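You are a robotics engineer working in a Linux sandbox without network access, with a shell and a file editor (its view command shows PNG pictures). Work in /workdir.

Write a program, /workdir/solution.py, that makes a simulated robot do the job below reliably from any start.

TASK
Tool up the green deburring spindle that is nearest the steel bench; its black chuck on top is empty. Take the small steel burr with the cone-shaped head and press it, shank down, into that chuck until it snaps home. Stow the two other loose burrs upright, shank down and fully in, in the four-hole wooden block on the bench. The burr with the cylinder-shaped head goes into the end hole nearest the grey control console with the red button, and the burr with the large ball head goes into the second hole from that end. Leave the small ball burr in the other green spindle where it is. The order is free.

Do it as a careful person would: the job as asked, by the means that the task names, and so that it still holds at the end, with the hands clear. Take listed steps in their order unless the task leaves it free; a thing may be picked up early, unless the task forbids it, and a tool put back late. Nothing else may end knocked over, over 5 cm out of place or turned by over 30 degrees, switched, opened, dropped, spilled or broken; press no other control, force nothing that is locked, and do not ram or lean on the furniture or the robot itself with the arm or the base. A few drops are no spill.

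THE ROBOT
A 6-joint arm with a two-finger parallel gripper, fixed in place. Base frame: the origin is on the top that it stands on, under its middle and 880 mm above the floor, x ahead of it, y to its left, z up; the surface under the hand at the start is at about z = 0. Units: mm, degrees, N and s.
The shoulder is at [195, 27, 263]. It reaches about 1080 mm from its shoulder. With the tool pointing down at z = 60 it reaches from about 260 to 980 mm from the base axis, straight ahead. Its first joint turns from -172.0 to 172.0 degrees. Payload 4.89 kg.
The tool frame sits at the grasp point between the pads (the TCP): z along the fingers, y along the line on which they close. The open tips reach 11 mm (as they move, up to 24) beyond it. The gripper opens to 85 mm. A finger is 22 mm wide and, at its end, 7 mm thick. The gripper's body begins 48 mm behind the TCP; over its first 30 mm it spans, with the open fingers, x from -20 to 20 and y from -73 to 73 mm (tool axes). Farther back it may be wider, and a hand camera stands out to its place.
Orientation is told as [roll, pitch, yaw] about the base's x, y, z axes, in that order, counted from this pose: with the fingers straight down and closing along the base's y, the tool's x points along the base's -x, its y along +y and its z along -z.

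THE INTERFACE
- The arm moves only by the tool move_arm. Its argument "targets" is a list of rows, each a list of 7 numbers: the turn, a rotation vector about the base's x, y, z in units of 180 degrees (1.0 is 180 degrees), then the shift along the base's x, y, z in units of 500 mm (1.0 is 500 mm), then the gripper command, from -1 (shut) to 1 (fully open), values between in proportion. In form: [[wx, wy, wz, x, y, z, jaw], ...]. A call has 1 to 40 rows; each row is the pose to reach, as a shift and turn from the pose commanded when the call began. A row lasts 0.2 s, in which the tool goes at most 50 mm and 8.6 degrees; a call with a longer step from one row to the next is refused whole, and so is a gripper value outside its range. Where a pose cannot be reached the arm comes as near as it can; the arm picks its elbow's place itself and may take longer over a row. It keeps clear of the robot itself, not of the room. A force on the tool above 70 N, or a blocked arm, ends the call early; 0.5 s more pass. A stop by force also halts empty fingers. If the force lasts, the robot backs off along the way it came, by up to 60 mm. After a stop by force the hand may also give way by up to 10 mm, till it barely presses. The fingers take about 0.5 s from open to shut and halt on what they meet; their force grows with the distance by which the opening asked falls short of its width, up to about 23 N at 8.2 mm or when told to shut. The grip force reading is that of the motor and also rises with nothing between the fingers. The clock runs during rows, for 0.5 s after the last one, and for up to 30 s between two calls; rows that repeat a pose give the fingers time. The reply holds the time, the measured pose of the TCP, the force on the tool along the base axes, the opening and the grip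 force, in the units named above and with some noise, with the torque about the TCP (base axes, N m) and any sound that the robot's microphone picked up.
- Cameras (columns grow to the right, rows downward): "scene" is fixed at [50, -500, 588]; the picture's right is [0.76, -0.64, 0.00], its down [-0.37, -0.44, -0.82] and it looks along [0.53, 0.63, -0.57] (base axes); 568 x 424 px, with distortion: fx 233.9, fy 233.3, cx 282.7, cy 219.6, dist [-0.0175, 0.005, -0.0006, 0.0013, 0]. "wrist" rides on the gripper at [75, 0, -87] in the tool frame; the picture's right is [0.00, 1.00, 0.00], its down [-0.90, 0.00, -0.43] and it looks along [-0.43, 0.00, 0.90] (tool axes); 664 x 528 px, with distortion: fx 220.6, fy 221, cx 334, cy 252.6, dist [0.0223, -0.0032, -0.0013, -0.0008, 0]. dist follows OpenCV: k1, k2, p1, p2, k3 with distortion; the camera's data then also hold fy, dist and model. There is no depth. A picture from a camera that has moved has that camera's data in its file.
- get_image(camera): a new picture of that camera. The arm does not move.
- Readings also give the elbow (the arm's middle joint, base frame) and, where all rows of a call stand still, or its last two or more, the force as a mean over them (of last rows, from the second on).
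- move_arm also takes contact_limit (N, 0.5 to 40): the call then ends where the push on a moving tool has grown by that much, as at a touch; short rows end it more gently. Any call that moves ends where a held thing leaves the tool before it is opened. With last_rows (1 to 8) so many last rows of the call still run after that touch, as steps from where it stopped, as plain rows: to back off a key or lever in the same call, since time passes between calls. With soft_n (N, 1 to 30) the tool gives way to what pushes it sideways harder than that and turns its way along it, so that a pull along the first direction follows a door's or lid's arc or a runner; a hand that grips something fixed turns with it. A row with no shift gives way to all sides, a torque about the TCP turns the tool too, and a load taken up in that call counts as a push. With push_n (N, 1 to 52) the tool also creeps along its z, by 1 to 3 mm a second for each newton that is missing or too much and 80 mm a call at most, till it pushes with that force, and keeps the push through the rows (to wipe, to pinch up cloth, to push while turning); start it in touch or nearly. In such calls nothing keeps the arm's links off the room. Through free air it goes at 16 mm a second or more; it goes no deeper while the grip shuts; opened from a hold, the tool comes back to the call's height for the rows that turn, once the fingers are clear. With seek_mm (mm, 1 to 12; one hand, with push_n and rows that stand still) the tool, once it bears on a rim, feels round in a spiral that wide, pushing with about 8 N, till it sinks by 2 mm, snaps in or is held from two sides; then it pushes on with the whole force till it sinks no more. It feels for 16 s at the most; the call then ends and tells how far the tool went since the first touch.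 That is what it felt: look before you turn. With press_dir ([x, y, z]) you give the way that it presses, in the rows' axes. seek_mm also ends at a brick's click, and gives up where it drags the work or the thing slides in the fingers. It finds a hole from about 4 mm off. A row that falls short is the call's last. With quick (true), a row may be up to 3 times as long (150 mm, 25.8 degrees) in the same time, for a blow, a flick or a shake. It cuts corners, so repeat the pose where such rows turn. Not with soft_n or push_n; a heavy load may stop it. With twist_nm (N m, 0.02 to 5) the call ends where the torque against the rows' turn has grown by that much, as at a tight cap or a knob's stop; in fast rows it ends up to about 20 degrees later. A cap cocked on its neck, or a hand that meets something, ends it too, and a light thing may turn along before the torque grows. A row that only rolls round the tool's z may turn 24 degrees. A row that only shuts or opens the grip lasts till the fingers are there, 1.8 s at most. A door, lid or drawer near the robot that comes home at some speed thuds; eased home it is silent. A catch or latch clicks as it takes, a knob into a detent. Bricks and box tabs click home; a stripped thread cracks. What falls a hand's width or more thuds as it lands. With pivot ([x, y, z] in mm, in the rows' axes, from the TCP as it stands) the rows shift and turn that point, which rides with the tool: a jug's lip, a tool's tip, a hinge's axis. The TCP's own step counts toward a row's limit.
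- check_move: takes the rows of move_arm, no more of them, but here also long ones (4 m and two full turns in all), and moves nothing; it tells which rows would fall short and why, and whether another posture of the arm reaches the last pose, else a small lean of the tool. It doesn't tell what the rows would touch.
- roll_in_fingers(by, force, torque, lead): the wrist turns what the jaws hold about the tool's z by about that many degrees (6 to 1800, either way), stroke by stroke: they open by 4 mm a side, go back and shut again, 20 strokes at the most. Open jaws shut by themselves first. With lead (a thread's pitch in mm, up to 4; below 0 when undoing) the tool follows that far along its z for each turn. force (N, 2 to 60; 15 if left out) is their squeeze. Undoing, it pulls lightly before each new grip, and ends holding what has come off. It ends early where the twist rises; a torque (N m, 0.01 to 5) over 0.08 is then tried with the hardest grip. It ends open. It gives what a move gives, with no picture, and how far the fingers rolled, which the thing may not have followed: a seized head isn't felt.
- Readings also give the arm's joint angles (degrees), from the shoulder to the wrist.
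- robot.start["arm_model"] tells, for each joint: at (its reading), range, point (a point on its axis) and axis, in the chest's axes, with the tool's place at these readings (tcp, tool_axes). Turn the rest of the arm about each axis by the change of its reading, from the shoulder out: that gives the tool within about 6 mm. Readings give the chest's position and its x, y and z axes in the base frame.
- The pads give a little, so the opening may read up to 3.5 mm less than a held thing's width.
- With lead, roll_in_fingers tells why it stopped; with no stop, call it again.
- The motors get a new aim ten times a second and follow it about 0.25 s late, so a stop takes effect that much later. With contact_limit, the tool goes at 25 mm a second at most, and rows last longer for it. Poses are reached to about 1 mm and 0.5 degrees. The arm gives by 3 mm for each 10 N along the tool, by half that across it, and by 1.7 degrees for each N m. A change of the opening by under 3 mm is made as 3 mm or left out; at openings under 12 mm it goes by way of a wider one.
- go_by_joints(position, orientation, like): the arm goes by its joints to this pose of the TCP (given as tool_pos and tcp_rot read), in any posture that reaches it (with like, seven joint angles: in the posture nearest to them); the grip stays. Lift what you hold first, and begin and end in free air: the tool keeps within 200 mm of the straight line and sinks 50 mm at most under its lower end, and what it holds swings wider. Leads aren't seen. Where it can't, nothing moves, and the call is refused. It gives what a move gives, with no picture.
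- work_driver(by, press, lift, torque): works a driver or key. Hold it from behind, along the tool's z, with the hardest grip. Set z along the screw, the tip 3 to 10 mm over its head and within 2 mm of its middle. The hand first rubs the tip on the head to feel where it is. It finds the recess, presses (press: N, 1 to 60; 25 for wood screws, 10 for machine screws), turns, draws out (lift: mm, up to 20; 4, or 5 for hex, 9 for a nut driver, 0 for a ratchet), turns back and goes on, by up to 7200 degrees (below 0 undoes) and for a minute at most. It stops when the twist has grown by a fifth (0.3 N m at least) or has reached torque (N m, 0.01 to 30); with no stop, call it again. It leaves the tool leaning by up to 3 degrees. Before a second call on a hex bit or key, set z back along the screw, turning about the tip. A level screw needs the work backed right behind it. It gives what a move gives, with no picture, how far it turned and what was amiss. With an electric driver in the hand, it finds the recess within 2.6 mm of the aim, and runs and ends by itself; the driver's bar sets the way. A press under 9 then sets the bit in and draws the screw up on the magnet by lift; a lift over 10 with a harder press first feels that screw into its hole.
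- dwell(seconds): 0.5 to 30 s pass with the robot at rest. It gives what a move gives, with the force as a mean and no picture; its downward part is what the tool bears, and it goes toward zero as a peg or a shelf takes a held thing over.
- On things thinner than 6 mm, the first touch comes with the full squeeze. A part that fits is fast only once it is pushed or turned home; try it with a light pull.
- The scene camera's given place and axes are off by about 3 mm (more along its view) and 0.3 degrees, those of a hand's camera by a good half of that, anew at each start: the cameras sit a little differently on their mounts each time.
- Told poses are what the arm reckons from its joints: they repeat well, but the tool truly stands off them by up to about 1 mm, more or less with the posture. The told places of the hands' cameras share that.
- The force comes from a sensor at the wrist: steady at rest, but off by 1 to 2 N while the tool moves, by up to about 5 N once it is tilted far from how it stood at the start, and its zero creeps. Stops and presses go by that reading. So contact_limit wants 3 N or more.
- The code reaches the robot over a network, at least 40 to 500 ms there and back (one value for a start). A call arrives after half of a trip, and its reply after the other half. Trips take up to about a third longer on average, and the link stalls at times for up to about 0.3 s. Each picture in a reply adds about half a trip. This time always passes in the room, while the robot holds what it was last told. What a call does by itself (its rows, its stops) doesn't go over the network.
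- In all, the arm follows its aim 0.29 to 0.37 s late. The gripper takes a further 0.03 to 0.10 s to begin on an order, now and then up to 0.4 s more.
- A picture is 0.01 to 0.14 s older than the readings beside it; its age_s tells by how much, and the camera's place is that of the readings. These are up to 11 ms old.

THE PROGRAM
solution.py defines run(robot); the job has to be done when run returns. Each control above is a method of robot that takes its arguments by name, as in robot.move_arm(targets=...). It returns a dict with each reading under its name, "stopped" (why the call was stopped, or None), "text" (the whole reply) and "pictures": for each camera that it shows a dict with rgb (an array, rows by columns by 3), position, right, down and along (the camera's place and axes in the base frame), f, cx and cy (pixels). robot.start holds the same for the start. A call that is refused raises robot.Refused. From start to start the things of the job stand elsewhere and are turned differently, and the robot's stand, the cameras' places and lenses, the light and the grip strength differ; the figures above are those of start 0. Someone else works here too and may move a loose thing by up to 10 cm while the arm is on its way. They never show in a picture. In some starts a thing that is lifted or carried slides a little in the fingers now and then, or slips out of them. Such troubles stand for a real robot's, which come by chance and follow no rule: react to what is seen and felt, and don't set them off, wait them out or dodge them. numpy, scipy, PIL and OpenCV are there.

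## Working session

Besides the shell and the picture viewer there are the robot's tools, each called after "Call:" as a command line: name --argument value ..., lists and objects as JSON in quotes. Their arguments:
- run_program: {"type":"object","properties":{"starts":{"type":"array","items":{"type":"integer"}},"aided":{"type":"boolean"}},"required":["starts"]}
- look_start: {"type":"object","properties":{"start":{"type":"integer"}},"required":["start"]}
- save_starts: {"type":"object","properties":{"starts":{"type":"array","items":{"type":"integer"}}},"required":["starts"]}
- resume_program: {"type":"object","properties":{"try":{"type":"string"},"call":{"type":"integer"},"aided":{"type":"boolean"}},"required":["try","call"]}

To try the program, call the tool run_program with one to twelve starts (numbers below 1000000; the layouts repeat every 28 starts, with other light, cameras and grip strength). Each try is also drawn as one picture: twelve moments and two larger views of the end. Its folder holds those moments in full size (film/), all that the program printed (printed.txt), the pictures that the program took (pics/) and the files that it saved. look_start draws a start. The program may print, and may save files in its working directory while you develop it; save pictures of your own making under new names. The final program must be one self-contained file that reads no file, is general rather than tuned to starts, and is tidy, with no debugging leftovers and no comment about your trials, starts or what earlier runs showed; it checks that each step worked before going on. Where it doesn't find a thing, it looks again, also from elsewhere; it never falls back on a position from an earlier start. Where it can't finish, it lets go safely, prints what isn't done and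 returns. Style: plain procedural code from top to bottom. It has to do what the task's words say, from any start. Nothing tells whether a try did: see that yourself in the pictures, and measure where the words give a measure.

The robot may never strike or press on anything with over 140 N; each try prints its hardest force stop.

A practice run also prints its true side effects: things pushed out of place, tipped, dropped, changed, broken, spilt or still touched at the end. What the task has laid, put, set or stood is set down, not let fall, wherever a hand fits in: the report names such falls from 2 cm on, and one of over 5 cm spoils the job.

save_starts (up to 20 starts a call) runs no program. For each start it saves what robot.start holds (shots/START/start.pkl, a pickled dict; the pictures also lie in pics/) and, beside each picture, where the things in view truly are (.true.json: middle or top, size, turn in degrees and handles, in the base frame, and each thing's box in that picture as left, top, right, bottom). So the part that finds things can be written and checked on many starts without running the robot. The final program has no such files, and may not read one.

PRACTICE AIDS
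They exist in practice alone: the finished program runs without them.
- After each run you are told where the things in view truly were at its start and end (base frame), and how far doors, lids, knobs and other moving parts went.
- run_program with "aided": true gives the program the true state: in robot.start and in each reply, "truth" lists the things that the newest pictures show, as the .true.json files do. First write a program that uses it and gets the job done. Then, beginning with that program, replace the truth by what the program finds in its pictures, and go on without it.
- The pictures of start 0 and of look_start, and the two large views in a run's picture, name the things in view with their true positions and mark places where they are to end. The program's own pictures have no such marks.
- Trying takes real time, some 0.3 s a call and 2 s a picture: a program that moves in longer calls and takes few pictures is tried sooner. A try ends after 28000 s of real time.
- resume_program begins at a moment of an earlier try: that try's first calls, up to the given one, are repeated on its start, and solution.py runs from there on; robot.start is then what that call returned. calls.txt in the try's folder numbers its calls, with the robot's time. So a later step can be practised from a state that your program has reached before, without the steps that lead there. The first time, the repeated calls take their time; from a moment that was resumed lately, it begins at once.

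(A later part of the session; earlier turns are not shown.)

```bash
cd /workdir && wc -l src/*.py && cat src/a_head.py src/b_pic.py src/c_fit.py
```

```text
  133 src/a_head.py
  102 src/b_pic.py
  117 src/c_fit.py
  225 src/d_room.py
  134 src/e_move.py
  246 src/f_find.py
  266 src/g_burr.py
  224 src/h_pick.py
  188 src/i_place.py
  203 src/j_main.py
 1838 total
"""Press the cone burr into the near spindle and stow the two other burrs in the block.

Lengths are in mm, angles in degrees and forces in N. Places are in the robot's base frame
unless they are called "tool" or "cell" places. A burr is told by its tip (the end of its
shank) and its axis (from the tip to the head).
"""
from contextlib import suppress
from heapq import heappop, heappush
from itertools import product
from types import SimpleNamespace as Record

import cv2
import numpy as np
from scipy import ndimage
from scipy.optimize import least_squares
from scipy.spatial.transform import Rotation

UP = np.array([0.0, 0.0, 1.0])
FINGERS_DOWN = np.diag([-1.0, 1.0, -1.0])
CAMERA_IN_TOOL = np.array([75.0, 0.0, -87.7])
# The robot's plate and the room under it as boxes, and the place of the mast on the plate.
PLATE = (-122, -220, 75), (150, 125, 100)
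PEDESTAL = (-82, -180, -10), (110, 85, 75)
MAST = (-90, -170)

# The shank and the head of each burr as rows of (distance from the tip, radius).
BALL_ARC = np.radians(np.arange(30, 181, 15))
SHAPES = {
    "cone": (np.array([[0, 3], [32, 3.0]]),
             np.array([[32, 3.6], [34, 5.6], [40, 4.2], [46, 2.1], [50, 0.1]])),
    "cylinder": (np.array([[0, 3], [32, 3.0]]), np.array([[32, 4.2], [33, 5], [48, 5.0]])),
    "ball": (np.array([[0, 3], [34, 3.0]]),
             np.c_[39 - 5.9 * np.cos(BALL_ARC), 0.05 + 5.8 * np.sin(BALL_ARC)]),
}
LENGTH = {"cone": 50.0, "cylinder": 48.0, "ball": 45.0}
GRIP_AT = {"cone": 34.0, "cylinder": 40.0, "ball": 39.0}
HEAD_RADIUS = {"cone": 5.5, "cylinder": 5.0, "ball": 5.7}

# The block, whose middle on the bench is the origin of the cell frame.
# The cell's y runs along the block, away from the console; holes count from the console.
BLOCK_TOP = 28.0
BLOCK_SIDE = 20.0
BENCH_EDGE = 100.0
HOLE_DEPTH = 20.0
HOLE_RADIUS = 3.5
HOLE_Y = (-54.0, -18.0, 18.0, 54.0)
GOAL_HOLE = {"cylinder": 0, "ball": 1}
CHUCK_TOP = 281.6
CHUCK_DEPTH = 17.2
BORE_RADIUS = 3.0
OPEN = 24.0
TILT = 14.0
BEST_SLANT = 18.0
# Leans of the hand and shifts along the pads with which a lying burr may be gripped.
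LOW_GRIPS = (0, 0), (0, -5), (0, 5), (-15, 0), (15, 0), (-30, 0), (30, 0), (-45, 0), (45, 0)
# Shifts (across and along it), sways and swivels of a held burr that pictures are searched for.
SMALL_SLIPS = ((0, 0),), (0, -5, 5, -10, 10), (0, -5, 5, -10, 10)
LARGE_SLIPS = (((0, 0), (0, -3), (0, 3), (0, -7), (0, 7), (0, -11), (5, 0), (-5, 0), (9, -3), (-9, -3)),
               (0, -9, 9, -18, 18), (0, -8, 8, -16, 16, -25, 25, -35, 35))
# Open cell places through which the hand is led.
WAYPOINTS = ((-40, 30, 110), (-100, -20, 110), (30, 60, 130), (-30, 30, 340), (60, 110, 370))
# Cell places of the camera, with its yaw, from which the bench is searched for a burr.
STATIONS = ((-130, 10, 300, 180), (-210, -150, 260, 0), (-110, 0, 300, -90), (-40, 30, 300, 90),
            (-20, 20, 250, -30), (-260, -20, 230, 180), (-150, -30, 200, 0), (-220, -320, 250, 0),
            (40, 110, 220, -90), (-20, 120, 350, 120), (-280, -120, 300, -140))


class Stuck(Exception):
    """A step that cannot be carried out."""


class Lost(Stuck):
    """The burr is not in the fingers, or not where it was thought to be."""


# ---------------------------------------------------------------- geometry

def unit(v):
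    return np.asarray(v, float) / (np.linalg.norm(v, axis=-1, keepdims=True) + 1e-12)


def norm(v):
    return float(np.linalg.norm(v))


def turn(degrees):
    return Rotation.from_rotvec(degrees, degrees=True).as_matrix()


def turn_between(a, b):
    across = np.cross(a, b)
    return turn(unit(across) * np.degrees(np.arctan2(norm(across), a @ b)))


def angle_between(a, b):
    return float(np.degrees(np.arccos(np.clip(unit(a) @ unit(b), -1, 1))))


def heading(degrees):
    return np.array([np.cos(np.radians(degrees)), np.sin(np.radians(degrees)), 0.0])


def bearing(v):
    return float(np.degrees(np.arctan2(v[1], v[0])))


def wrap(degrees):
    return (degrees + 180) % 360 - 180


def attitude(yaw, lean=0.0):
    """Tool axes for a yaw; a positive lean lowers the camera's side of the hand."""
    return turn([0, 0, yaw]) @ turn([0, -lean, 0]) @ FINGERS_DOWN


def box_corners(low, high):
    return np.array([[x, y, z] for x in (low[0], high[0]) for y in (low[1], high[1])
                     for z in (low[2], high[2])], float)


def box_distance(points, low, high):
    """How far points lie outside boxes (below zero: inside)."""
    x, y, z = (np.maximum(np.asarray(low)[..., i] - points[..., i],
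                          points[..., i] - np.asarray(high)[..., i]) for i in range(3))
    inside = np.minimum(np.maximum(np.maximum(x, y), z), 0)
    return np.sqrt(np.maximum(x, 0) ** 2 + np.maximum(y, 0) ** 2 + np.maximum(z, 0) ** 2) + inside


def segment_distance(points, a, b):
    share = np.clip((points - a) @ (b - a) / ((b - a) @ (b - a)), 0, 1)
    return np.linalg.norm(points - a - share[..., None] * (b - a), axis=-1)


# ---------------------------------------------------------------- pictures

def finger_reach(width):
    """How far the fingertips lie beyond the TCP at this opening."""
    return 23.8 - 13.0 * ((width - 12) / 73.0) ** 2


def make_view(picture, pos=None, rot=None, width=None):
    """A picture with its camera; for the wrist camera also the hand's pose and opening."""
    rgb = np.asarray(picture["rgb"])
    view = Record(rgb=rgb, grey=cv2.GaussianBlur(rgb.astype(np.float32).mean(2), (0, 0), 0.5),
                  origin=np.array(picture["position"], float),
                  axes=np.array([picture["right"], picture["down"], picture["along"]], float),
                  focal=np.array([picture["f"], picture.get("fy", picture["f"])], float),
                  centre=np.array([picture["cx"], picture["cy"]], float),
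                  dist=np.array(picture.get("dist", np.zeros(5)), float),
                  pos=pos, rot=rot, free=np.ones(rgb.shape[:2], np.uint8))
    view.told = view.origin, view.axes
    view.width = width
    if pos is not None:
        mask_hand(view)
    return view


def mount_camera(view, offset):
    """Correct a wrist view by the camera's offset on its mount: a shift and a turn."""
    origin, axes = view.told
    view.origin, view.axes = origin + offset[:3] @ axes, turn(offset[3:]) @ axes


def mask_hand(view):
    """Mark where the picture is not hidden by the hand itself."""
    half, reach = view.width / 2, finger_reach(view.width)
    view.free[:] = 1
    view.free[380:] = 0
    for side in (-1, 1):
        pad = box_corners((-11, side * half, reach - 38), (11, side * (half + 7), reach))
        back = box_corners((-11, side * (half + 6), reach - 45), (11, side * (half + 15), reach - 3))
        link = np.vstack([box_corners((-19, side * (half + 1), reach - 60),
                                      (19, side * (half + 30), reach - 42)),
                          box_corners((-19, side * 10, -62), (19, side * 72, -55))])
        for part in (pad, back, link):
            hull = cv2.convexHull(project(view, view.pos + part @ view.rot.T).astype(np.float32))
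            cv2.fillConvexPoly(view.free, np.round(hull * 8).astype(np.int32), 0, shift=3)
    view.free = cv2.erode(view.free, np.ones((3, 3), np.uint8))


def project(view, points):
    local = (np.asarray(points, float) - view.origin) @ view.axes.T
    depth = np.maximum(local[..., 2], 1e-3)
    x, y = np.clip(local[..., 0] / depth, -2.2, 2.2), np.clip(local[..., 1] / depth, -2.2, 2.2)
    k1, k2, p1, p2, k3 = view.dist
    r = x * x + y * y
    gain = 1 + r * (k1 + r * (k2 + r * k3))
    bent = np.stack([x * gain + 2 * p1 * x * y + p2 * (r + 2 * x * x),
                     y * gain + 2 * p2 * x * y + p1 * (r + 2 * y * y)], -1)
    return bent * view.focal + view.centre


def rays(view, pixels):
    matrix = np.array([[view.focal[0], 0, view.centre[0]], [0, view.focal[1], view.centre[1]],
                       [0, 0, 1]])
    flat = cv2.undistortPoints(np.array(pixels, float).reshape(-1, 1, 2), matrix, view.dist)[:, 0]
    return unit(np.c_[flat, np.ones(len(flat))] @ view.axes)


def on_level(view, pixels, z):
    """Where the rays through these pixels meet the level z."""
    way = rays(view, pixels)
    return view.origin + way * ((z - view.origin[2]) / np.minimum(way[:, 2], -1e-3))[:, None]


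def pixels_per_mm(view, point):
    return view.focal[0] / max((point - view.origin) @ view.axes[2], 1.0)


def sample(image, pixels, how=cv2.INTER_LINEAR):
    spots = np.asarray(pixels, np.float32)
    rows = spots.reshape(-1, spots.shape[-2], 2)
    return cv2.remap(image, rows, None, how).reshape(spots.shape[:-1] + image.shape[2:])


def in_sight(view, pixels):
    return sample(view.free, pixels, cv2.INTER_NEAREST) > 0


def disc(size):
    return cv2.getStructuringElement(cv2.MORPH_ELLIPSE, (size, size))


def blobs(mask, least):
    """The pixels (column, row) of each patch of a mask, the largest patch first."""
    count, labels, stats, _ = cv2.connectedComponentsWithStats(mask.astype(np.uint8))
    found = []
    for index in sorted(range(1, count), key=lambda i: -stats[i, 4]):
        left, top, wide, high, area = stats[index]
        if area >= least:
            patch = labels[top:top + high, left:left + wide] == index
            found.append(np.argwhere(patch)[:, ::-1] + [left, top])
    return found


# ---------------------------------------------------------------- fitting a burr's outline

def burr_outline(view, kind, tip, axis, floor=None):
    """Points on the burr's outline in a view, with their outward normals in the picture.

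    Points below the level floor (inside a hole) and points behind the hand are left out.
    """
    side = unit(np.cross(axis, view.origin - tip))
    around = np.linspace(0, 2 * np.pi, 24, endpoint=False)[:, None]
    ring = np.cos(around) * side + np.sin(around) * np.cross(side, axis)
    loops = []
    for part in SHAPES[kind]:
        solid = (tip + part[:, 0, None, None] * axis + part[:, 1, None, None] * ring).reshape(-1, 3)
        flat = project(view, solid)
        order = cv2.convexHull(flat.astype(np.float32), returnPoints=False)[:, 0]
        order = np.r_[order, order[0]]
        edge = np.diff(flat[order], axis=0)
        loops.append((solid[order], flat[order], unit(edge[:, ::-1] * [1, -1]),
                      np.r_[0, np.cumsum(np.linalg.norm(edge, axis=1))]))
    points, normals = [], []
    for (solid, _, outward, run), (_, other, other_outward, _) in zip(loops, loops[::-1]):
        marks = np.linspace(0, run[-1], int(np.clip(run[-1] / 1.2, 12, 90)), endpoint=False)
        spots = np.stack([np.interp(marks, run, solid[:, i]) for i in range(3)], 1)
        flat = project(view, spots)
        keep = (flat @ other_outward.T - (other[:-1] * other_outward).sum(1)).max(1) > 0.8
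        keep &= in_sight(view, flat)
        if floor is not None:
            keep &= spots[:, 2] > floor
        points.append(spots[keep])
        normals.append(outward[np.clip(np.searchsorted(run, marks, "right") - 1,
                                       0, len(outward) - 1)][keep])
    return np.vstack(points), np.vstack(normals)


def edge_strength(view, pixels, normals):
    """The relative rise of brightness across these pixels, along the normals."""
    inner = sample(view.grey, pixels - 0.8 * normals)
    outer = sample(view.grey, pixels + 0.8 * normals)
    return (outer - inner) / (outer + inner + 30), outer - inner


def find_edges(view, pixels, normals, reach):
    """For each pixel, how far along its normal the best dark-to-light edge lies, and its worth."""
    steps = np.arange(-reach - 0.5, reach + 0.6, 0.25)
    strength, rise = edge_strength(view, pixels[:, None] + steps[:, None] * normals[:, None],
                                   normals[:, None])
    peak = np.zeros_like(rise, bool)
    peak[:, 2:-2] = (rise[:, 2:-2] >= rise[:, 1:-3]) & (rise[:, 2:-2] > rise[:, 3:-1])
    merit = np.where(peak, np.tanh(strength / 0.15), 0) * np.exp(-0.5 * (steps / reach) ** 2)
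    best = np.clip(merit.argmax(1), 2, len(steps) - 3)
    rows = np.arange(len(pixels))
    before, here, after = (rise[rows, best + i] for i in (-2, 0, 2))
    fine = np.clip(0.25 * (after - before) / np.maximum(2 * here - before - after, 1e-3), -0.2, 0.2)
    worth = np.clip((strength[rows, best] - 0.02) / 0.06, 0, 1) * (merit.max(1) > 0)
    return steps[best] + fine, worth


def carry_points(points, old, new):
    """Points of a burr as they lie once the burr has gone from one (tip, axis) to another."""
    along = (points - old[0]) @ old[1]
    return points + (new[0] - old[0]) + along[:, None] * (new[1] - old[1])


def fit_burr(views, kind, pose_of, spread, floor=None, reaches=(3, 2, 1.5, 1, 1)):
    """Fit a burr to the edges in the views.

    pose_of maps numbers, which are expected to be zero within spread, to a tip and an axis.
    Gives the burr with its support: the share of its outline that lies on an edge.
    """
    spread = np.r_[spread, 0.25]
    numbers = np.zeros(len(spread))
    supports, size = np.zeros(len(views)), 0
    for stage, reach in enumerate((*reaches, 1.0)):
        pose = pose_of(numbers[:-1])
        nudged = [pose_of(numbers[:-1] + 0.05 * step) for step in np.eye(len(spread) - 1)]
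        slopes, gaps, worths = [], [], []
        for index, view in enumerate(views):
            points, normals = burr_outline(view, kind, *pose, floor)
            if len(points) < 12:
                continue
            pixels = project(view, points)
            gap, worth = find_edges(view, pixels + numbers[-1] * normals, normals, reach)
            if stage == len(reaches):
                supports[index], size = np.mean(worth * np.exp(-0.5 * (gap / 0.55) ** 2)), len(gap)
                continue
            moves = [((project(view, carry_points(points, pose, other)) - pixels) * normals).sum(1)
                     for other in nudged]
            slopes.append(np.c_[np.array(moves).T / 0.05, np.ones(len(points))])
            gaps.append(gap)
            worths.append(worth)
        if not gaps:
            break
        slope, gap, worth = np.vstack(slopes), np.concatenate(gaps), np.concatenate(worths)
        change = np.zeros(len(spread))
        for scale in (reach, reach / 2, reach / 3):
            weight = 2 * worth / (1 + ((gap - slope @ change) / scale) ** 2) ** 2
            change = np.linalg.solve((slope.T * weight) @ slope + np.diag(spread ** -2),
                                     (slope.T * weight) @ gap - numbers / spread ** 2)
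        numbers += change
    tip, axis = pose_of(numbers[:-1])
    return Record(kind=kind, tip=tip, axis=axis, floor=floor, numbers=numbers[:-1], size=size,
                  support=float(np.sort(supports)[-3:].mean()) if views else 0.0, supports=supports)


def free_pose(kind, tip, axis, frame):
    """A pose_of for fit_burr: shifts of the head along a frame's axes, then two swivels."""
    head = tip + GRIP_AT[kind] * axis
    first = unit(frame[:, 1] - (frame[:, 1] @ axis) * axis)
    second = np.cross(first, axis)

    def pose_of(numbers):
        way = unit(axis + np.tan(np.radians(numbers[3])) * first
                   + np.tan(np.radians(numbers[4])) * second)
        return head + frame @ numbers[:3] - GRIP_AT[kind] * way, way
    return pose_of
```

```bash
cd /workdir && cat src/d_room.py src/e_move.py src/f_find.py
```

```text
# ---------------------------------------------------------------- the arm and the room

def measure_arm(model, chest):
    """The arm's link lengths from its model."""
    points, across = np.array(model["point"], float), np.array(model["axis"][1], float)
    links = np.diff(np.vstack([points, model["tcp"]]), axis=0)
    flat = np.linalg.norm(links - np.outer(links @ across, across), axis=1)
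    wrist = np.array(model["tool_axes"][2], float)
    return Record(root=points[0] + chest, upper=flat[2], fore=flat[3],
                  shoulder_out=(points[1] - points[0]) @ across,
                  fore_out=(points[4] - points[0]) @ across,
                  wrist_out=(points[5] - points[0]) @ across,
                  wrist=norm(links[5] - (links[5] @ wrist) * wrist),
                  tool=(links[5] + links[6]) @ wrist)


def wrist_frame(arm, pos, along):
    """The wrist's middle, the axis of the arm's bending joints and that of the fifth joint."""
    middle = pos - arm.tool * along
    out = middle - arm.root
    swing = np.degrees(np.arcsin(min(arm.wrist_out / max(norm(out[:2]), 1.0), 1.0)))
    across = heading(bearing(out) - swing + 90)
    return middle, across, unit(np.cross(across, along))


def wrist_roll(arm, pos, rot):
    """The angle of the last joint in this pose."""
    fifth = wrist_frame(arm, pos, rot[:, 2])[2]
    return float(np.degrees(np.arctan2(np.cross(fifth, rot[:, 0]) @ rot[:, 2], fifth @ rot[:, 0])))


def arm_balls(arm, pos, rot):
    """Balls (middles, radii) that cover the wrist and the arm, and the room left in the joints."""
    along = rot[:, 2]
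    middle, across, fifth = wrist_frame(arm, pos, along)
    second = middle + arm.wrist * fifth
    first = second - (arm.wrist_out - arm.fore_out) * across
    hub = arm.root + arm.fore_out * across
    span = min(norm(first - hub), arm.upper + arm.fore - 1)
    way = unit(first - hub)
    run = (span ** 2 + arm.upper ** 2 - arm.fore ** 2) / (2 * span)
    elbow = hub + run * way + np.sqrt(max(arm.upper ** 2 - run ** 2, 0)) * np.cross(way, across)
    out = (arm.shoulder_out - arm.fore_out) * across
    links = [(pos - 135 * along, middle - 15 * along, 40, 7), (middle, second + 15 * fifth, 42, 6),
             (second, first - 15 * across, 42, 7), (first, elbow, 46, 12),
             (elbow + out, hub + out, 62, 12), (elbow, elbow + out, 53, 5)]
    middles = np.vstack([np.linspace(a, b, count) for a, b, _, count in links])
    radii = np.concatenate([np.full(count, radius) for _, _, radius, count in links])
    room = min(norm((middle - arm.root)[:2]) - 190, span - 156,
               (arm.upper + arm.fore - 40 - norm(first - hub)) / 2,
               66 - abs(angle_between(across, along) - 90), 170 - abs(wrist_roll(arm, pos, rot)) + 6)
    return middles, radii, room, (hub + out, elbow + out)


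def hand_boxes(width):
    """The hand as boxes in the tool frame; the first four are the fingers' ends."""
    half, reach = width / 2, finger_reach(width)
    right = [((-11, half, reach - 38), (11, half + 6.5, reach)),
             ((-11, half + 6.5, reach - 38), (11, half + 12.5, reach - 6)),
             ((-17, half, reach - 70), (17, half + 23, reach - 36))]
    for share in np.linspace(0, 1, 5):
        y = half + 25 + share * (40 - 0.38 * width)
        z = reach - 46 - share * 38
        right.append(((-17, 0, z - 16), (17, y, z)))
    boxes = []
    for low, high in right:
        boxes += [(low, high), ((low[0], -high[1], low[2]), (high[0], -low[1], high[2]))]
    boxes += [((-20, -52, -100), (20, 52, -48)), ((-36, -22, -135), (36, 22, -97)),
              ((-58, -22, -126), (-36, 22, -77)), ((60, -17, -120), (101, 17, -82)),
              ((36, -9, -131), (75, 9, -103))]
    return np.array(boxes, float)


def hand_shape(job, width):
    """The hand's boxes, points on their edges, and which of those lie on the fingers' ends."""
    width = round(width)
    if width not in job.hands:
        boxes, points, ends = hand_boxes(width), [], []
        for index, (low, high) in enumerate(boxes):
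            counts = np.ceil((high - low) / 12).astype(int) + 1
            grid = np.indices(counts).reshape(3, -1).T
            grid = grid[((grid == 0) | (grid == counts - 1)).sum(1) >= 2]
            points.append(low + grid / (counts - 1) * (high - low))
            ends.append(np.full(len(grid), index < 4))
        job.hands[width] = boxes, np.vstack(points), np.concatenate(ends)
    return job.hands[width]


def to_cell(job, points):
    return (points - job.origin) @ job.frame


def from_cell(job, points):
    return job.origin + np.asarray(points, float) @ job.frame.T


def hole_mouth(job, index):
    return from_cell(job, [0, HOLE_Y[index], BLOCK_TOP])


def burr_balls(burr):
    """Balls (middles, radii) that cover a burr."""
    along = np.arange(3, LENGTH[burr.kind] - 3, 3.0)
    radii = np.where(along > 31, HEAD_RADIUS[burr.kind] + 0.5, 3.0)
    return burr.tip + along[:, None] * burr.axis, radii


def column_gap(job, points):
    return segment_distance(points, job.arm.root * [1, 1, 0], job.arm.root) - 85


def mast_gap(points):
    return np.linalg.norm(points[:, :2] - MAST, axis=1) - 56


def furniture_gap(job, points):
    """How far each point is from the furniture and the robot's stand, less the berth they get."""
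    low, high, berth = map(np.array, zip(*job.furniture.values()))
    cell = box_distance(to_cell(job, points)[:, None], low, high) - berth
    stand = box_distance(points[:, None], *zip(PLATE, PEDESTAL)) - 6
    return np.minimum(cell.min(1), stand.min(1))


def clearance(job, pos, rot, width, ignore=None, carried=None):
    """The least room to spare around the hand, the arm and a carried burr in this pose."""
    boxes, points, ends = hand_shape(job, width)
    points = pos + points @ rot.T
    middles, radii, room, upper_arm = arm_balls(job.arm, pos, rot)
    arm_gaps = furniture_gap(job, middles) - radii
    gaps = [room, furniture_gap(job, points).min(), points[~ends, 2].min() - 3,
            arm_gaps[:7].min() - 2, arm_gaps[7:].min() - 10, (middles[:, 2] - radii).min() - 20,
            column_gap(job, points[::3]).min() - 15,
            (column_gap(job, middles[:32]) - radii[:32]).min() - 26,
            mast_gap(points[::3]).min(), (mast_gap(middles) - radii).min(),
            (box_distance(middles, *PLATE) - radii).min() - 22,
            segment_distance(points[::5], *upper_arm).min() - 80,
            (segment_distance(middles[:13], *upper_arm) - radii[:13]).min() - 70]
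    others = [burr_balls(burr) for kind, burr in job.burrs.items() if kind != ignore]
    for spots, sizes in others:
        hand_gaps = box_distance(((spots - pos) @ rot)[:, None], boxes[:, 0], boxes[:, 1]).min(1)
        gaps += [(hand_gaps - sizes).min() - 1.5,
                 (np.linalg.norm(middles - spots[-1], axis=1) - radii).min() - 15]
    if carried is not None:
        spots, sizes = burr_balls(carried)
        spots = pos + spots @ rot.T
        gaps += [(furniture_gap(job, spots) - sizes).min() - 3, (spots[:, 2] - sizes).min() - 3]
        gaps += [np.linalg.norm(spots[:, None] - other, axis=2).min() - 16 for other, _ in others]
    return float(min(gaps))


def between(job, start, end, share):
    """A pose on the way between two; the last joint turns evenly, so it stays in its range."""
    pos = start[0] + share * (end[0] - start[0])
    swing = Rotation.from_matrix(turn_between(start[1][:, 2], end[1][:, 2])).as_rotvec(degrees=True)
    along = turn(share * swing) @ start[1][:, 2]
    rolls = [wrist_roll(job.arm, *pose) for pose in (start, end)]
    x = turn(along * (rolls[0] + share * (rolls[1] - rolls[0]))) @ wrist_frame(job.arm, pos, along)[2]
    return pos, np.column_stack([x, np.cross(along, x), along])


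def way_length(job, start, end, stride, twist):
    """How many even steps, of this stride and twist at the most, lead from one pose to the other."""
    poses = [start] + [between(job, start, end, share) for share in np.arange(1, 9) / 8]
    twists = Rotation.from_matrix([b[1] @ a[1].T for a, b in zip(poses, poses[1:])]).magnitude()
    return max(norm(end[0] - start[0]) / stride, 8 * np.degrees(twists.max()) / twist)


def pose_distance(a, b):
    return norm(a[0] - b[0]) + 200 * Rotation.from_matrix(a[1] @ b[1].T).magnitude()


def via_poses(job, ends):
    """Poses by which a route between these ends may lead."""
    poses = []
    for pos, rot in ends:
        upright = turn_between(rot[:, 2], -UP) @ rot
        outward = 70 * unit((pos - job.arm.root) * [1, 1, 0])
        poses += [(pos + shift, rot) for shift in (40 * UP, -60 * rot[:, 2], outward + 60 * UP)]
        poses += [(pos - back * rot[:, 2] * [1, 1, 0] + 90 * UP, upright) for back in (0, 200)]
        poses.append((np.r_[pos[:2], max(pos[2], 370)], upright))
        poses += [(from_cell(job, place), way) for place in WAYPOINTS for way in (upright, rot)]
    return poses


def scattered_poses(ends):
    """More poses for a route, strewn around its ends."""
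    chance = np.random.default_rng(0)
    return [(pos + chance.normal(0.4 * UP, 1) * spread, turn(chance.normal(0, spread / 4, 3)) @ rot)
            for pos, rot in ends for spread in np.linspace(10, 90, 120)]


def plan_route(job, goal):
    """A short route to the goal that keeps clear of everything, the more so far from its ends."""
    start = job.pos, job.rot
    ends = [(pose, clearance(job, *pose, job.width, carried=job.held)) for pose in (start, goal)]
    if ends[1][1] < -4:
        raise Stuck("no room for the hand where it is to go")
    stops = [start, goal, *via_poses(job, (start, goal))]

    def is_clear(pose):
        wanted = min(margin, *(room - slack + 0.06 * pose_distance(pose, end) for end, room in ends))
        return clearance(job, *pose, job.width, carried=job.held) >= wanted

    def is_open(a, b):
        shares = np.linspace(1, 0, int(way_length(job, a, b, 10, 5)) + 1, endpoint=False)
        return all(is_clear(between(job, a, b, share)) for share in [*shares[::5], *shares])
    for margin, slack in ((10, 1), (4, 2.5), (0, 3), (-1, 3)):
        if margin < 0:
            stops += scattered_poses((start, goal))
        unseen = {index for index, pose in enumerate(stops) if is_clear(pose)}
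        frontier = [(0.0, 0.0, [0])]
        while frontier:
            _, cost, route = heappop(frontier)
            here = stops[route[-1]]
            if route[-1] not in unseen or len(route) > 1 and not is_open(stops[route[-2]], here):
                continue
            if route[-1] == 1:
                return [stops[index] for index in route[1:]]
            unseen.remove(route[-1])
            for index in unseen:
                further = cost + 40 + pose_distance(here, stops[index])
                heappush(frontier, (further + pose_distance(stops[index], goal), further, route + [index]))
    raise Stuck("no clear way for the arm")


# ---------------------------------------------------------------- moving and looking

def take_readings(job, reply):
    job.pos = np.array(reply["tool_pos"], float)
    job.rot = Rotation.from_euler("xyz", reply["tcp_rot"], degrees=True).as_matrix() @ FINGERS_DOWN
    job.width = float(reply["gripper_width"])
    job.force = np.array(reply["wrist_force"], float)
    job.snapped = job.snapped or "snap" in reply["text"]
    job.stopped = reply["stopped"]


def rows_for(job, poses):
    """Rows of move_arm for these poses, counted from the pose last commanded."""
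    return [[*(Rotation.from_matrix(rot @ job.aim[1].T).as_rotvec() / np.pi).tolist(),
             *((pos - job.aim[0]) / 500).tolist(), job.opening / 42.5 - 1] for pos, rot in poses]


def send(job, poses, **options):
    """Run through poses, one to a row. Tells whether the arm was stopped on the way."""
    while poses:
        count = 1
        while (count < min(len(poses), 40)
               and Rotation.from_matrix(poses[count][1] @ job.aim[1].T).magnitude() < 2.8):
            count += 1
        take_readings(job, job.robot.move_arm(targets=rows_for(job, poses[:count]), **options))
        job.aim = (job.pos, job.rot) if job.stopped else poses[count - 1]
        if job.held and (job.width < 2.5 or "left" in (job.stopped or "")):
            kind, job.last_seen, job.held = job.held.kind, held_tip(job) * [1, 1, 0], None
            raise Lost(f"the {kind} burr slipped out of the fingers")
        if job.stopped:
            return True
        poses = poses[count:]
    return False


def glide(job, route, stride=30.0):
    """Go through the route's poses in free air, starting and ending each leg gently."""
    poses, start = [], job.aim
    for end in route:
        length = way_length(job, start, end, stride, 5)
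        if length > 0.003:
            count = int(np.ceil(1.4 * length)) + (length > 0.2)
            steps = np.linspace(0, 1, count + 1)[1:]
            poses += [between(job, start, end, share)
                      for share in steps - 0.35 * np.sin(2 * np.pi * steps) / (2 * np.pi)]
            start = end
    if send(job, poses + [route[-1]]):
        raise Stuck(f"the arm was stopped: {job.stopped}")
    short = norm(job.pos - job.aim[0])
    if short > 1.2:
        job.aim = job.pos, job.rot
    if short > 8:
        raise Stuck("the arm did not reach its goal")


def travel(job, pos, rot):
    """Go to a pose by a clear route."""
    glide(job, plan_route(job, (pos, rot)), 22.0 if job.held else 32.0)


def land(job, pos, rot, point, within=0.4):
    """Bring a point of the tool to its place; the joints stick, so each try starts from aside."""
    goal = pos + rot @ point
    for attempt in range(4):
        aside = [(pos + 3 * heading(100 * attempt) + 2 * UP, rot)] * bool(attempt)
        glide(job, aside + [(pos, rot)], 10.0)
        miss = goal - job.pos - job.rot @ point
        if norm(miss[:2]) < within:
            return
        pos = job.aim[0] + 0.5 * miss


def feel(job, shift, limit=3.0, stride=1.5):
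    """Shift the tool until it touches something. Tells whether it did."""
    (pos, rot), way = job.aim, unit(shift)
    shares = np.linspace(0, 1, int(np.ceil(norm(shift) / stride)) + 1)[1:]
    touched = send(job, [(pos + shift * share, rot) for share in shares], contact_limit=limit)
    if touched:
        job.aim = pos + ((job.pos - pos) @ way) * way, rot
    return touched


def nudge(job, shift):
    """A small shift, after which the force is read at rest."""
    send(job, [(job.aim[0] + shift, job.aim[1])] * 3)


def force_at_rest(job):
    nudge(job, 0)
    return job.force


def settle(job, upward):
    """Step down until the upward force on the tool has reached this reading."""
    for _ in range(14):
        if job.force[2] < upward:
            nudge(job, -0.4 * UP)


def set_jaws(job, opening):
    if opening != job.opening:
        job.opening = float(opening)
        send(job, [job.aim] * 4)


def look(job):
    """A wrist picture from where the arm stands."""
    view = make_view(job.robot.get_image(camera="wrist")["pictures"]["wrist"],
                     job.pos, job.rot, job.width)
    mount_camera(view, job.mount)
    return view


def go_and_look(job, pos, rot):
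    """A picture from this pose, between the fully opened fingers; none if the way is barred."""
    try:
        travel(job, pos, rot)
    except Stuck:
        return []
    set_jaws(job, 85)
    return [look(job)]


def look_from(job, place, yaw):
    """A picture with the camera at this place, or a little higher, and near this yaw."""
    for rise in (0, 30, 70, 120, 200):
        for swing in (0, 15, -15, 30, -30, 50, -50, 75, -75, 110, -110):
            rot = attitude(yaw + swing)
            pos = place + rise * UP - rot @ CAMERA_IN_TOOL
            if clearance(job, pos, rot, 85) > 10:
                return go_and_look(job, pos, rot)
    return []


# ---------------------------------------------------------------- finding the fixed things

def colour_mask(view, low, high, vivid, bright):
    """Pixels of this range of hues, once the picture's greys have been made neutral."""
    if not hasattr(view, "hsv"):
        rgb = cv2.GaussianBlur(view.rgb.astype(np.float32), (0, 0), 0.6)
        greys = (view.grey > np.percentile(view.grey, 60)) & (np.ptp(rgb, axis=2) < 0.25 * view.grey)
        white = np.median(rgb[greys], axis=0) if greys.any() else np.full(3, 160, np.float32)
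        view.hsv = cv2.cvtColor(rgb / white, cv2.COLOR_RGB2HSV)
    hue, saturation, value = np.moveaxis(view.hsv, 2, 0)
    return ((hue - low) % 360 < high - low) & (saturation > vivid) & (value > bright) & (view.free > 0)


def block_guesses(view):
    """Wooden patches of about the block's size, as (middle, bearing), the likeliest first."""
    wood = cv2.morphologyEx(colour_mask(view, 18, 44, 0.3, 0.4).astype(np.uint8),
                            cv2.MORPH_CLOSE, np.ones((3, 3), np.uint8))
    guesses = []
    for pixels in blobs(wood, 60):
        spots = on_level(view, pixels, BLOCK_TOP - 4)[:, :2]
        middle, sizes, slant = cv2.minAreaRect(spots.astype(np.float32))
        if 220 < norm(middle) < 620 and 85 < max(sizes) < 210 and 25 < min(sizes) < 100:
            misfit = abs(max(sizes) - 153) + abs(min(sizes) - 48)
            guesses.append((misfit, np.array([*middle, 0.0]), slant + 90 * (sizes[1] > sizes[0])))
    return [guess[1:] for guess in sorted(guesses, key=lambda guess: guess[0])]


def hole_merit(view, middles, rim=5.6):
    """How much each place looks like a dark hole of about 7 mm in a lighter, level face."""
    ring = np.array([heading(degrees) for degrees in range(0, 360, 30)])
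    inside = sample(view.grey, project(view, middles[:, None] + 1.4 * ring[::2])).mean(1)
    pixels = project(view, middles[:, None] + rim * ring)
    around = np.sort(sample(view.grey, pixels), axis=1)[:, 1]
    return (around - inside) / (around + inside + 10) * in_sight(view, pixels).all(1)


def level_grid(reach, step):
    marks = np.arange(-reach, reach + step / 2, step)
    return np.array([[x, y, 0.0] for x in marks for y in marks])


def find_hole(view, guess, reach, radius):
    """The middle of the open hole within reach of the guess, on the guess's level, or None."""
    middles = guess + level_grid(reach, 0.5)
    merit = hole_merit(view, middles)
    if merit.max() < 0.15:
        return None
    middle, grown = middles[merit.argmax()], 0.0
    ring = np.array([heading(degrees) for degrees in range(0, 360, 12)])
    for search in (2, 1.2, 1):
        points = middle + (radius + grown) * ring
        pixels = project(view, points)
        along = project(view, points + 0.1 * np.cross(UP, ring)) - pixels
        normals = unit(along[:, ::-1] * [1, -1])
        normals *= np.sign((normals * (pixels - pixels.mean(0))).sum(1))[:, None]
        gap, worth = find_edges(view, pixels, normals, search)
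        slope = np.array([((project(view, points + 0.1 * way) - pixels) * normals).sum(1) / 0.1
                          for way in (*np.eye(3)[:2], ring)]).T
        change = np.linalg.solve((slope.T * worth) @ slope + 0.1 * np.eye(3), (slope.T * worth) @ gap)
        middle, grown = middle + [*change[:2], 0], grown + change[2]
    if worth.mean() < 0.8 or np.sqrt(np.mean((gap - slope @ change) ** 2)) > 0.4 or abs(grown) > 0.9:
        return None
    return middle


def set_cell(job, origin, along):
    job.origin = np.array([origin[0], origin[1], 0.0])
    job.frame = turn([0, 0, along - 90])


def high_look(job, place, yaw):
    """A picture from above all the furniture, with the hand as near over a place as it can be."""
    def clear_of_robot(point):
        out = point - job.arm.root
        way = heading(np.clip(bearing(out), -80, 75))
        return job.arm.root * [1, 1, 0] + np.clip(norm(out[:2]), 400, 750) * way + 400 * UP
    pos = clear_of_robot(place)
    ahead = bearing(pos - job.arm.root) - 20
    goal = pos, attitude(ahead + np.clip(wrap(yaw - ahead), -150, 150))
    halfway = between(job, job.aim, goal, 0.5)
    with suppress(Stuck):
        glide(job, [(clear_of_robot(halfway[0]), halfway[1]), goal], 40.0)
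    return look(job)


def find_block(job, views):
    """Find the block from above; views are added to as the search goes on."""
    tried = []
    for sweep in range(9):
        for middle, along in [guess for view in views[::-1] for guess in block_guesses(view)]:
            if any(norm(middle - other) < 40 for other in tried):
                continue
            tried.append(middle)
            views.append(high_look(job, middle + 40 * unit(middle), bearing(middle)))
            for seen, along in block_guesses(views[-1]):
                if norm(seen - middle) < 120:
                    return seen, along
        # Look around from where the hand is, then from farther to the robot's right.
        out = job.pos - job.arm.root
        place = job.pos if sweep % 3 < 2 else job.arm.root + 400 * heading(max(bearing(out) - 35, -80))
        views.append(high_look(job, place, bearing(out) - 20 + (110, -110, 0)[sweep % 3]))
        views.append(make_view(job.robot.get_image(camera="scene")["pictures"]["scene"]))
    raise Stuck("the wooden block was not found")


def red_buttons(view, middle):
    """Red buttons on a yellow collar, as places on the console's level, near the block."""
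    collar = cv2.dilate(colour_mask(view, 42, 66, 0.45, 0.5).astype(np.uint8), np.ones((7, 7), np.uint8))
    places = [on_level(view, pixels.mean(0), 255.0)[0]
              for pixels in blobs(colour_mask(view, -20, 12, 0.35, 0.5), 20)
              if collar[pixels[:, 1], pixels[:, 0]].sum() > 4]
    return [place for place in places if 300 < norm((place - middle)[:2]) < 600]


def green_spindles(view):
    """Places of olive green bodies with black bellows on top."""
    places = []
    for pixels in blobs(colour_mask(view, 72, 120, 0.2, 0.15), 40):
        place = on_level(view, pixels.mean(0), 62.0)[0]
        area = len(pixels) / pixels_per_mm(view, place) ** 2
        top = project(view, place * [1, 1, 0] + level_grid(15, 15) + 135 * UP)
        dark = np.median(sample(view.hsv[..., 2], top))
        if 700 < area < 14000 and dark < 0.4 and in_sight(view, top).all():
            places.append(place * [1, 1, 0])
    return places


def survey_cell(job, views):
    """Find the block, the console's end of it and the spindle that is nearest the bench."""
    middle, along = find_block(job, views)
    for shift in (None, 130, -130, 260, -260):
        if shift is not None:
            across = along + 90 * np.sign(heading(along + 90) @ middle)
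            views.append(high_look(job, middle + shift * heading(along) + 30 * heading(across), across))
        buttons = [place for view in views for place in red_buttons(view, middle)
                   if abs((place - middle) @ heading(along + 90)) < 130]
        spindles = [place for view in views for place in green_spindles(view)
                    if norm(place - middle) < 480]
        if buttons and len(spindles) > 1:
            break
    if not buttons:
        raise Stuck("the console with the red button was not found")
    button = np.median(buttons, axis=0)
    set_cell(job, middle, along + 180 * ((button - middle) @ heading(along) > 0))
    job.furniture = {"block": ((-21, -76, 0), (21, 76, BLOCK_TOP + 1), 1.0),
                     "console": ((-35, -530, 0), (96, -104, 222), 4.0),
                     "switches": ((-66, -395, 92), (-35, -130, 128), 5.0),
                     "lamps": ((-47, -395, 157), (-35, -130, 183), 4.0),
                     "keys": ((-62, -490, 28), (-36, -440, 190), 8.0),
                     "button": ((-5, -480, 220), (65, -390, 270), 15.0),
                     "spindle frame": ((BENCH_EDGE, 70, 0), (900, 480, 25), 4.0),
                     "fence": ((60, 450, 0), (1500, 1500, 2000), 20.0)}
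    job.spindle = np.median(spindles, axis=0) if spindles else None
    if spindles:
        mark_spindle(job, job.spindle, 25.0)
    mark_tray(job, views)


def mark_spindle(job, place, doubt):
    x, y, _ = to_cell(job, place)
    job.furniture["spindle"] = ((x - 75, y - 48, 0), (x + 48, y + 48, 160), doubt + 5)
    job.furniture["nose"] = ((x - 17, y - 17, 0), (x + 17, y + 17, CHUCK_TOP - 17), doubt + 2)
    job.furniture["chuck"] = ((x - 9, y - 9, 0), (x + 9, y + 9, CHUCK_TOP), doubt)


def mark_tray(job, views):
    """Keep clear of the green tray, as far as its rim is seen to reach."""
    corners = []
    for view in views:
        for pixels in blobs(colour_mask(view, 120, 165, 0.2, 0.3), 2500)[:1]:
            spots = to_cell(job, on_level(view, pixels, 40.0))
            eye = to_cell(job, view.origin)
            corners.append((np.percentile(spots[:, :2], 99.7, axis=0), eye[:2]))
    if corners:
        near = np.max([np.where(corner > eye, corner, corner - 0.1 * (eye - corner))
                       for corner, eye in corners], axis=0)
        x, y = near
        job.furniture.update({"tray's side": ((x - 14, y - 410, 0), (x, y, 42), 4.0),
                              "tray's end": ((x - 270, y - 16, 0), (x, y, 42), 4.0),
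                              "tray's floor": ((x - 270, y - 410, 0), (x, y, 8), 4.0),
                              "tray's load": ((x - 270, y - 410, 0), (x - 15, y - 190, 60), 4.0)})


def locate_holes(job):
    """Fix the block by its holes, seen from several sides, and with it the camera's mounting."""
    yaw = bearing(job.frame[:, 0])
    views = look_from(job, from_cell(job, [-50, 25, 200]), yaw)
    places = np.array([[0, y, BLOCK_TOP] for y in HOLE_Y])
    shifts, best = level_grid(14, 1.0), (0.0,)
    for swing in np.arange(-7, 7.5, 0.7) if views else ():
        holes = from_cell(job, places @ turn([0, 0, swing]).T)
        merit = np.sort([hole_merit(views[0], hole + shifts) for hole in holes], axis=0)[1:].mean(0)
        best = max(best, (merit.max(), swing, merit.argmax()))
    if best[0] < 0.1:
        raise Stuck("the block's holes were not found")
    set_cell(job, job.origin + shifts[best[2]], yaw + 90 + best[1])
    for place, swing in (((60, 15, 170), 180), ((0, 85, 170), -90), ((-15, 10, 170), 0),
                         ((-80, 10, 170), 0)):
        views += look_from(job, from_cell(job, place), yaw + swing)
    sightings = [(view, index, project(view, hole)) for view in views for index in range(4)
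                 for hole in [find_hole(view, hole_mouth(job, index), 4, HOLE_RADIUS)]
                 if hole is not None]
    if len(sightings) < 6:
        raise Stuck("the block's holes were not seen well enough")
    origin, along = job.origin, bearing(job.frame[:, 1])

    def misfit(numbers):
        set_cell(job, origin[:2] + numbers[6:8], along + numbers[8])
        for view in views:
            mount_camera(view, numbers[:6])
        misses = [project(view, hole_mouth(job, index)) - pixel for view, index, pixel in sightings]
        return np.r_[np.ravel(misses) / 0.25, numbers[:3] / 1.5, numbers[3:6] / 0.15]
    numbers = least_squares(misfit, np.zeros(9), loss="soft_l1", f_scale=2.0).x
    misfit(numbers)
    job.mount = numbers[:6]
    return views


def locate_chuck(job):
    """Find the open bore of the spindle's chuck; gives its mouth."""
    if job.spindle is None:
        raise Stuck("the green spindle was not found")
    yaw = chuck_yaw(job)
    guess, views = job.spindle + CHUCK_TOP * UP, []
    for places in (((-60, 30, 170), (-30, -35, 170)), ((-90, -20, 200), (-10, 20, 190))):
        for place in places:
            views += look_from(job, guess + turn([0, 0, yaw]) @ place, yaw)
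        middles = guess + level_grid(50, 1.0)
        merit = np.sort([hole_merit(view, middles) for view in views], axis=0)[-2]
        if merit.max() > 0.15:
            mouth = middles[merit.argmax()]
            mark_spindle(job, mouth, 2.0)
            found = [find_hole(view, mouth, 2, BORE_RADIUS)
                     for place in ((-45, 0, 130), (-15, 0, 130))
                     for view in look_from(job, mouth + turn([0, 0, yaw]) @ place, yaw)]
            found = [hole for hole in found if hole is not None]
            if found:
                return np.mean(found, axis=0)
    raise Stuck("the open bore of the chuck was not found")


def chuck_yaw(job):
    """The yaw at the chuck: the camera looks past it at the bare bench."""
    return bearing(job.origin - job.spindle) - 30 * np.sign(to_cell(job, job.spindle)[1])
```

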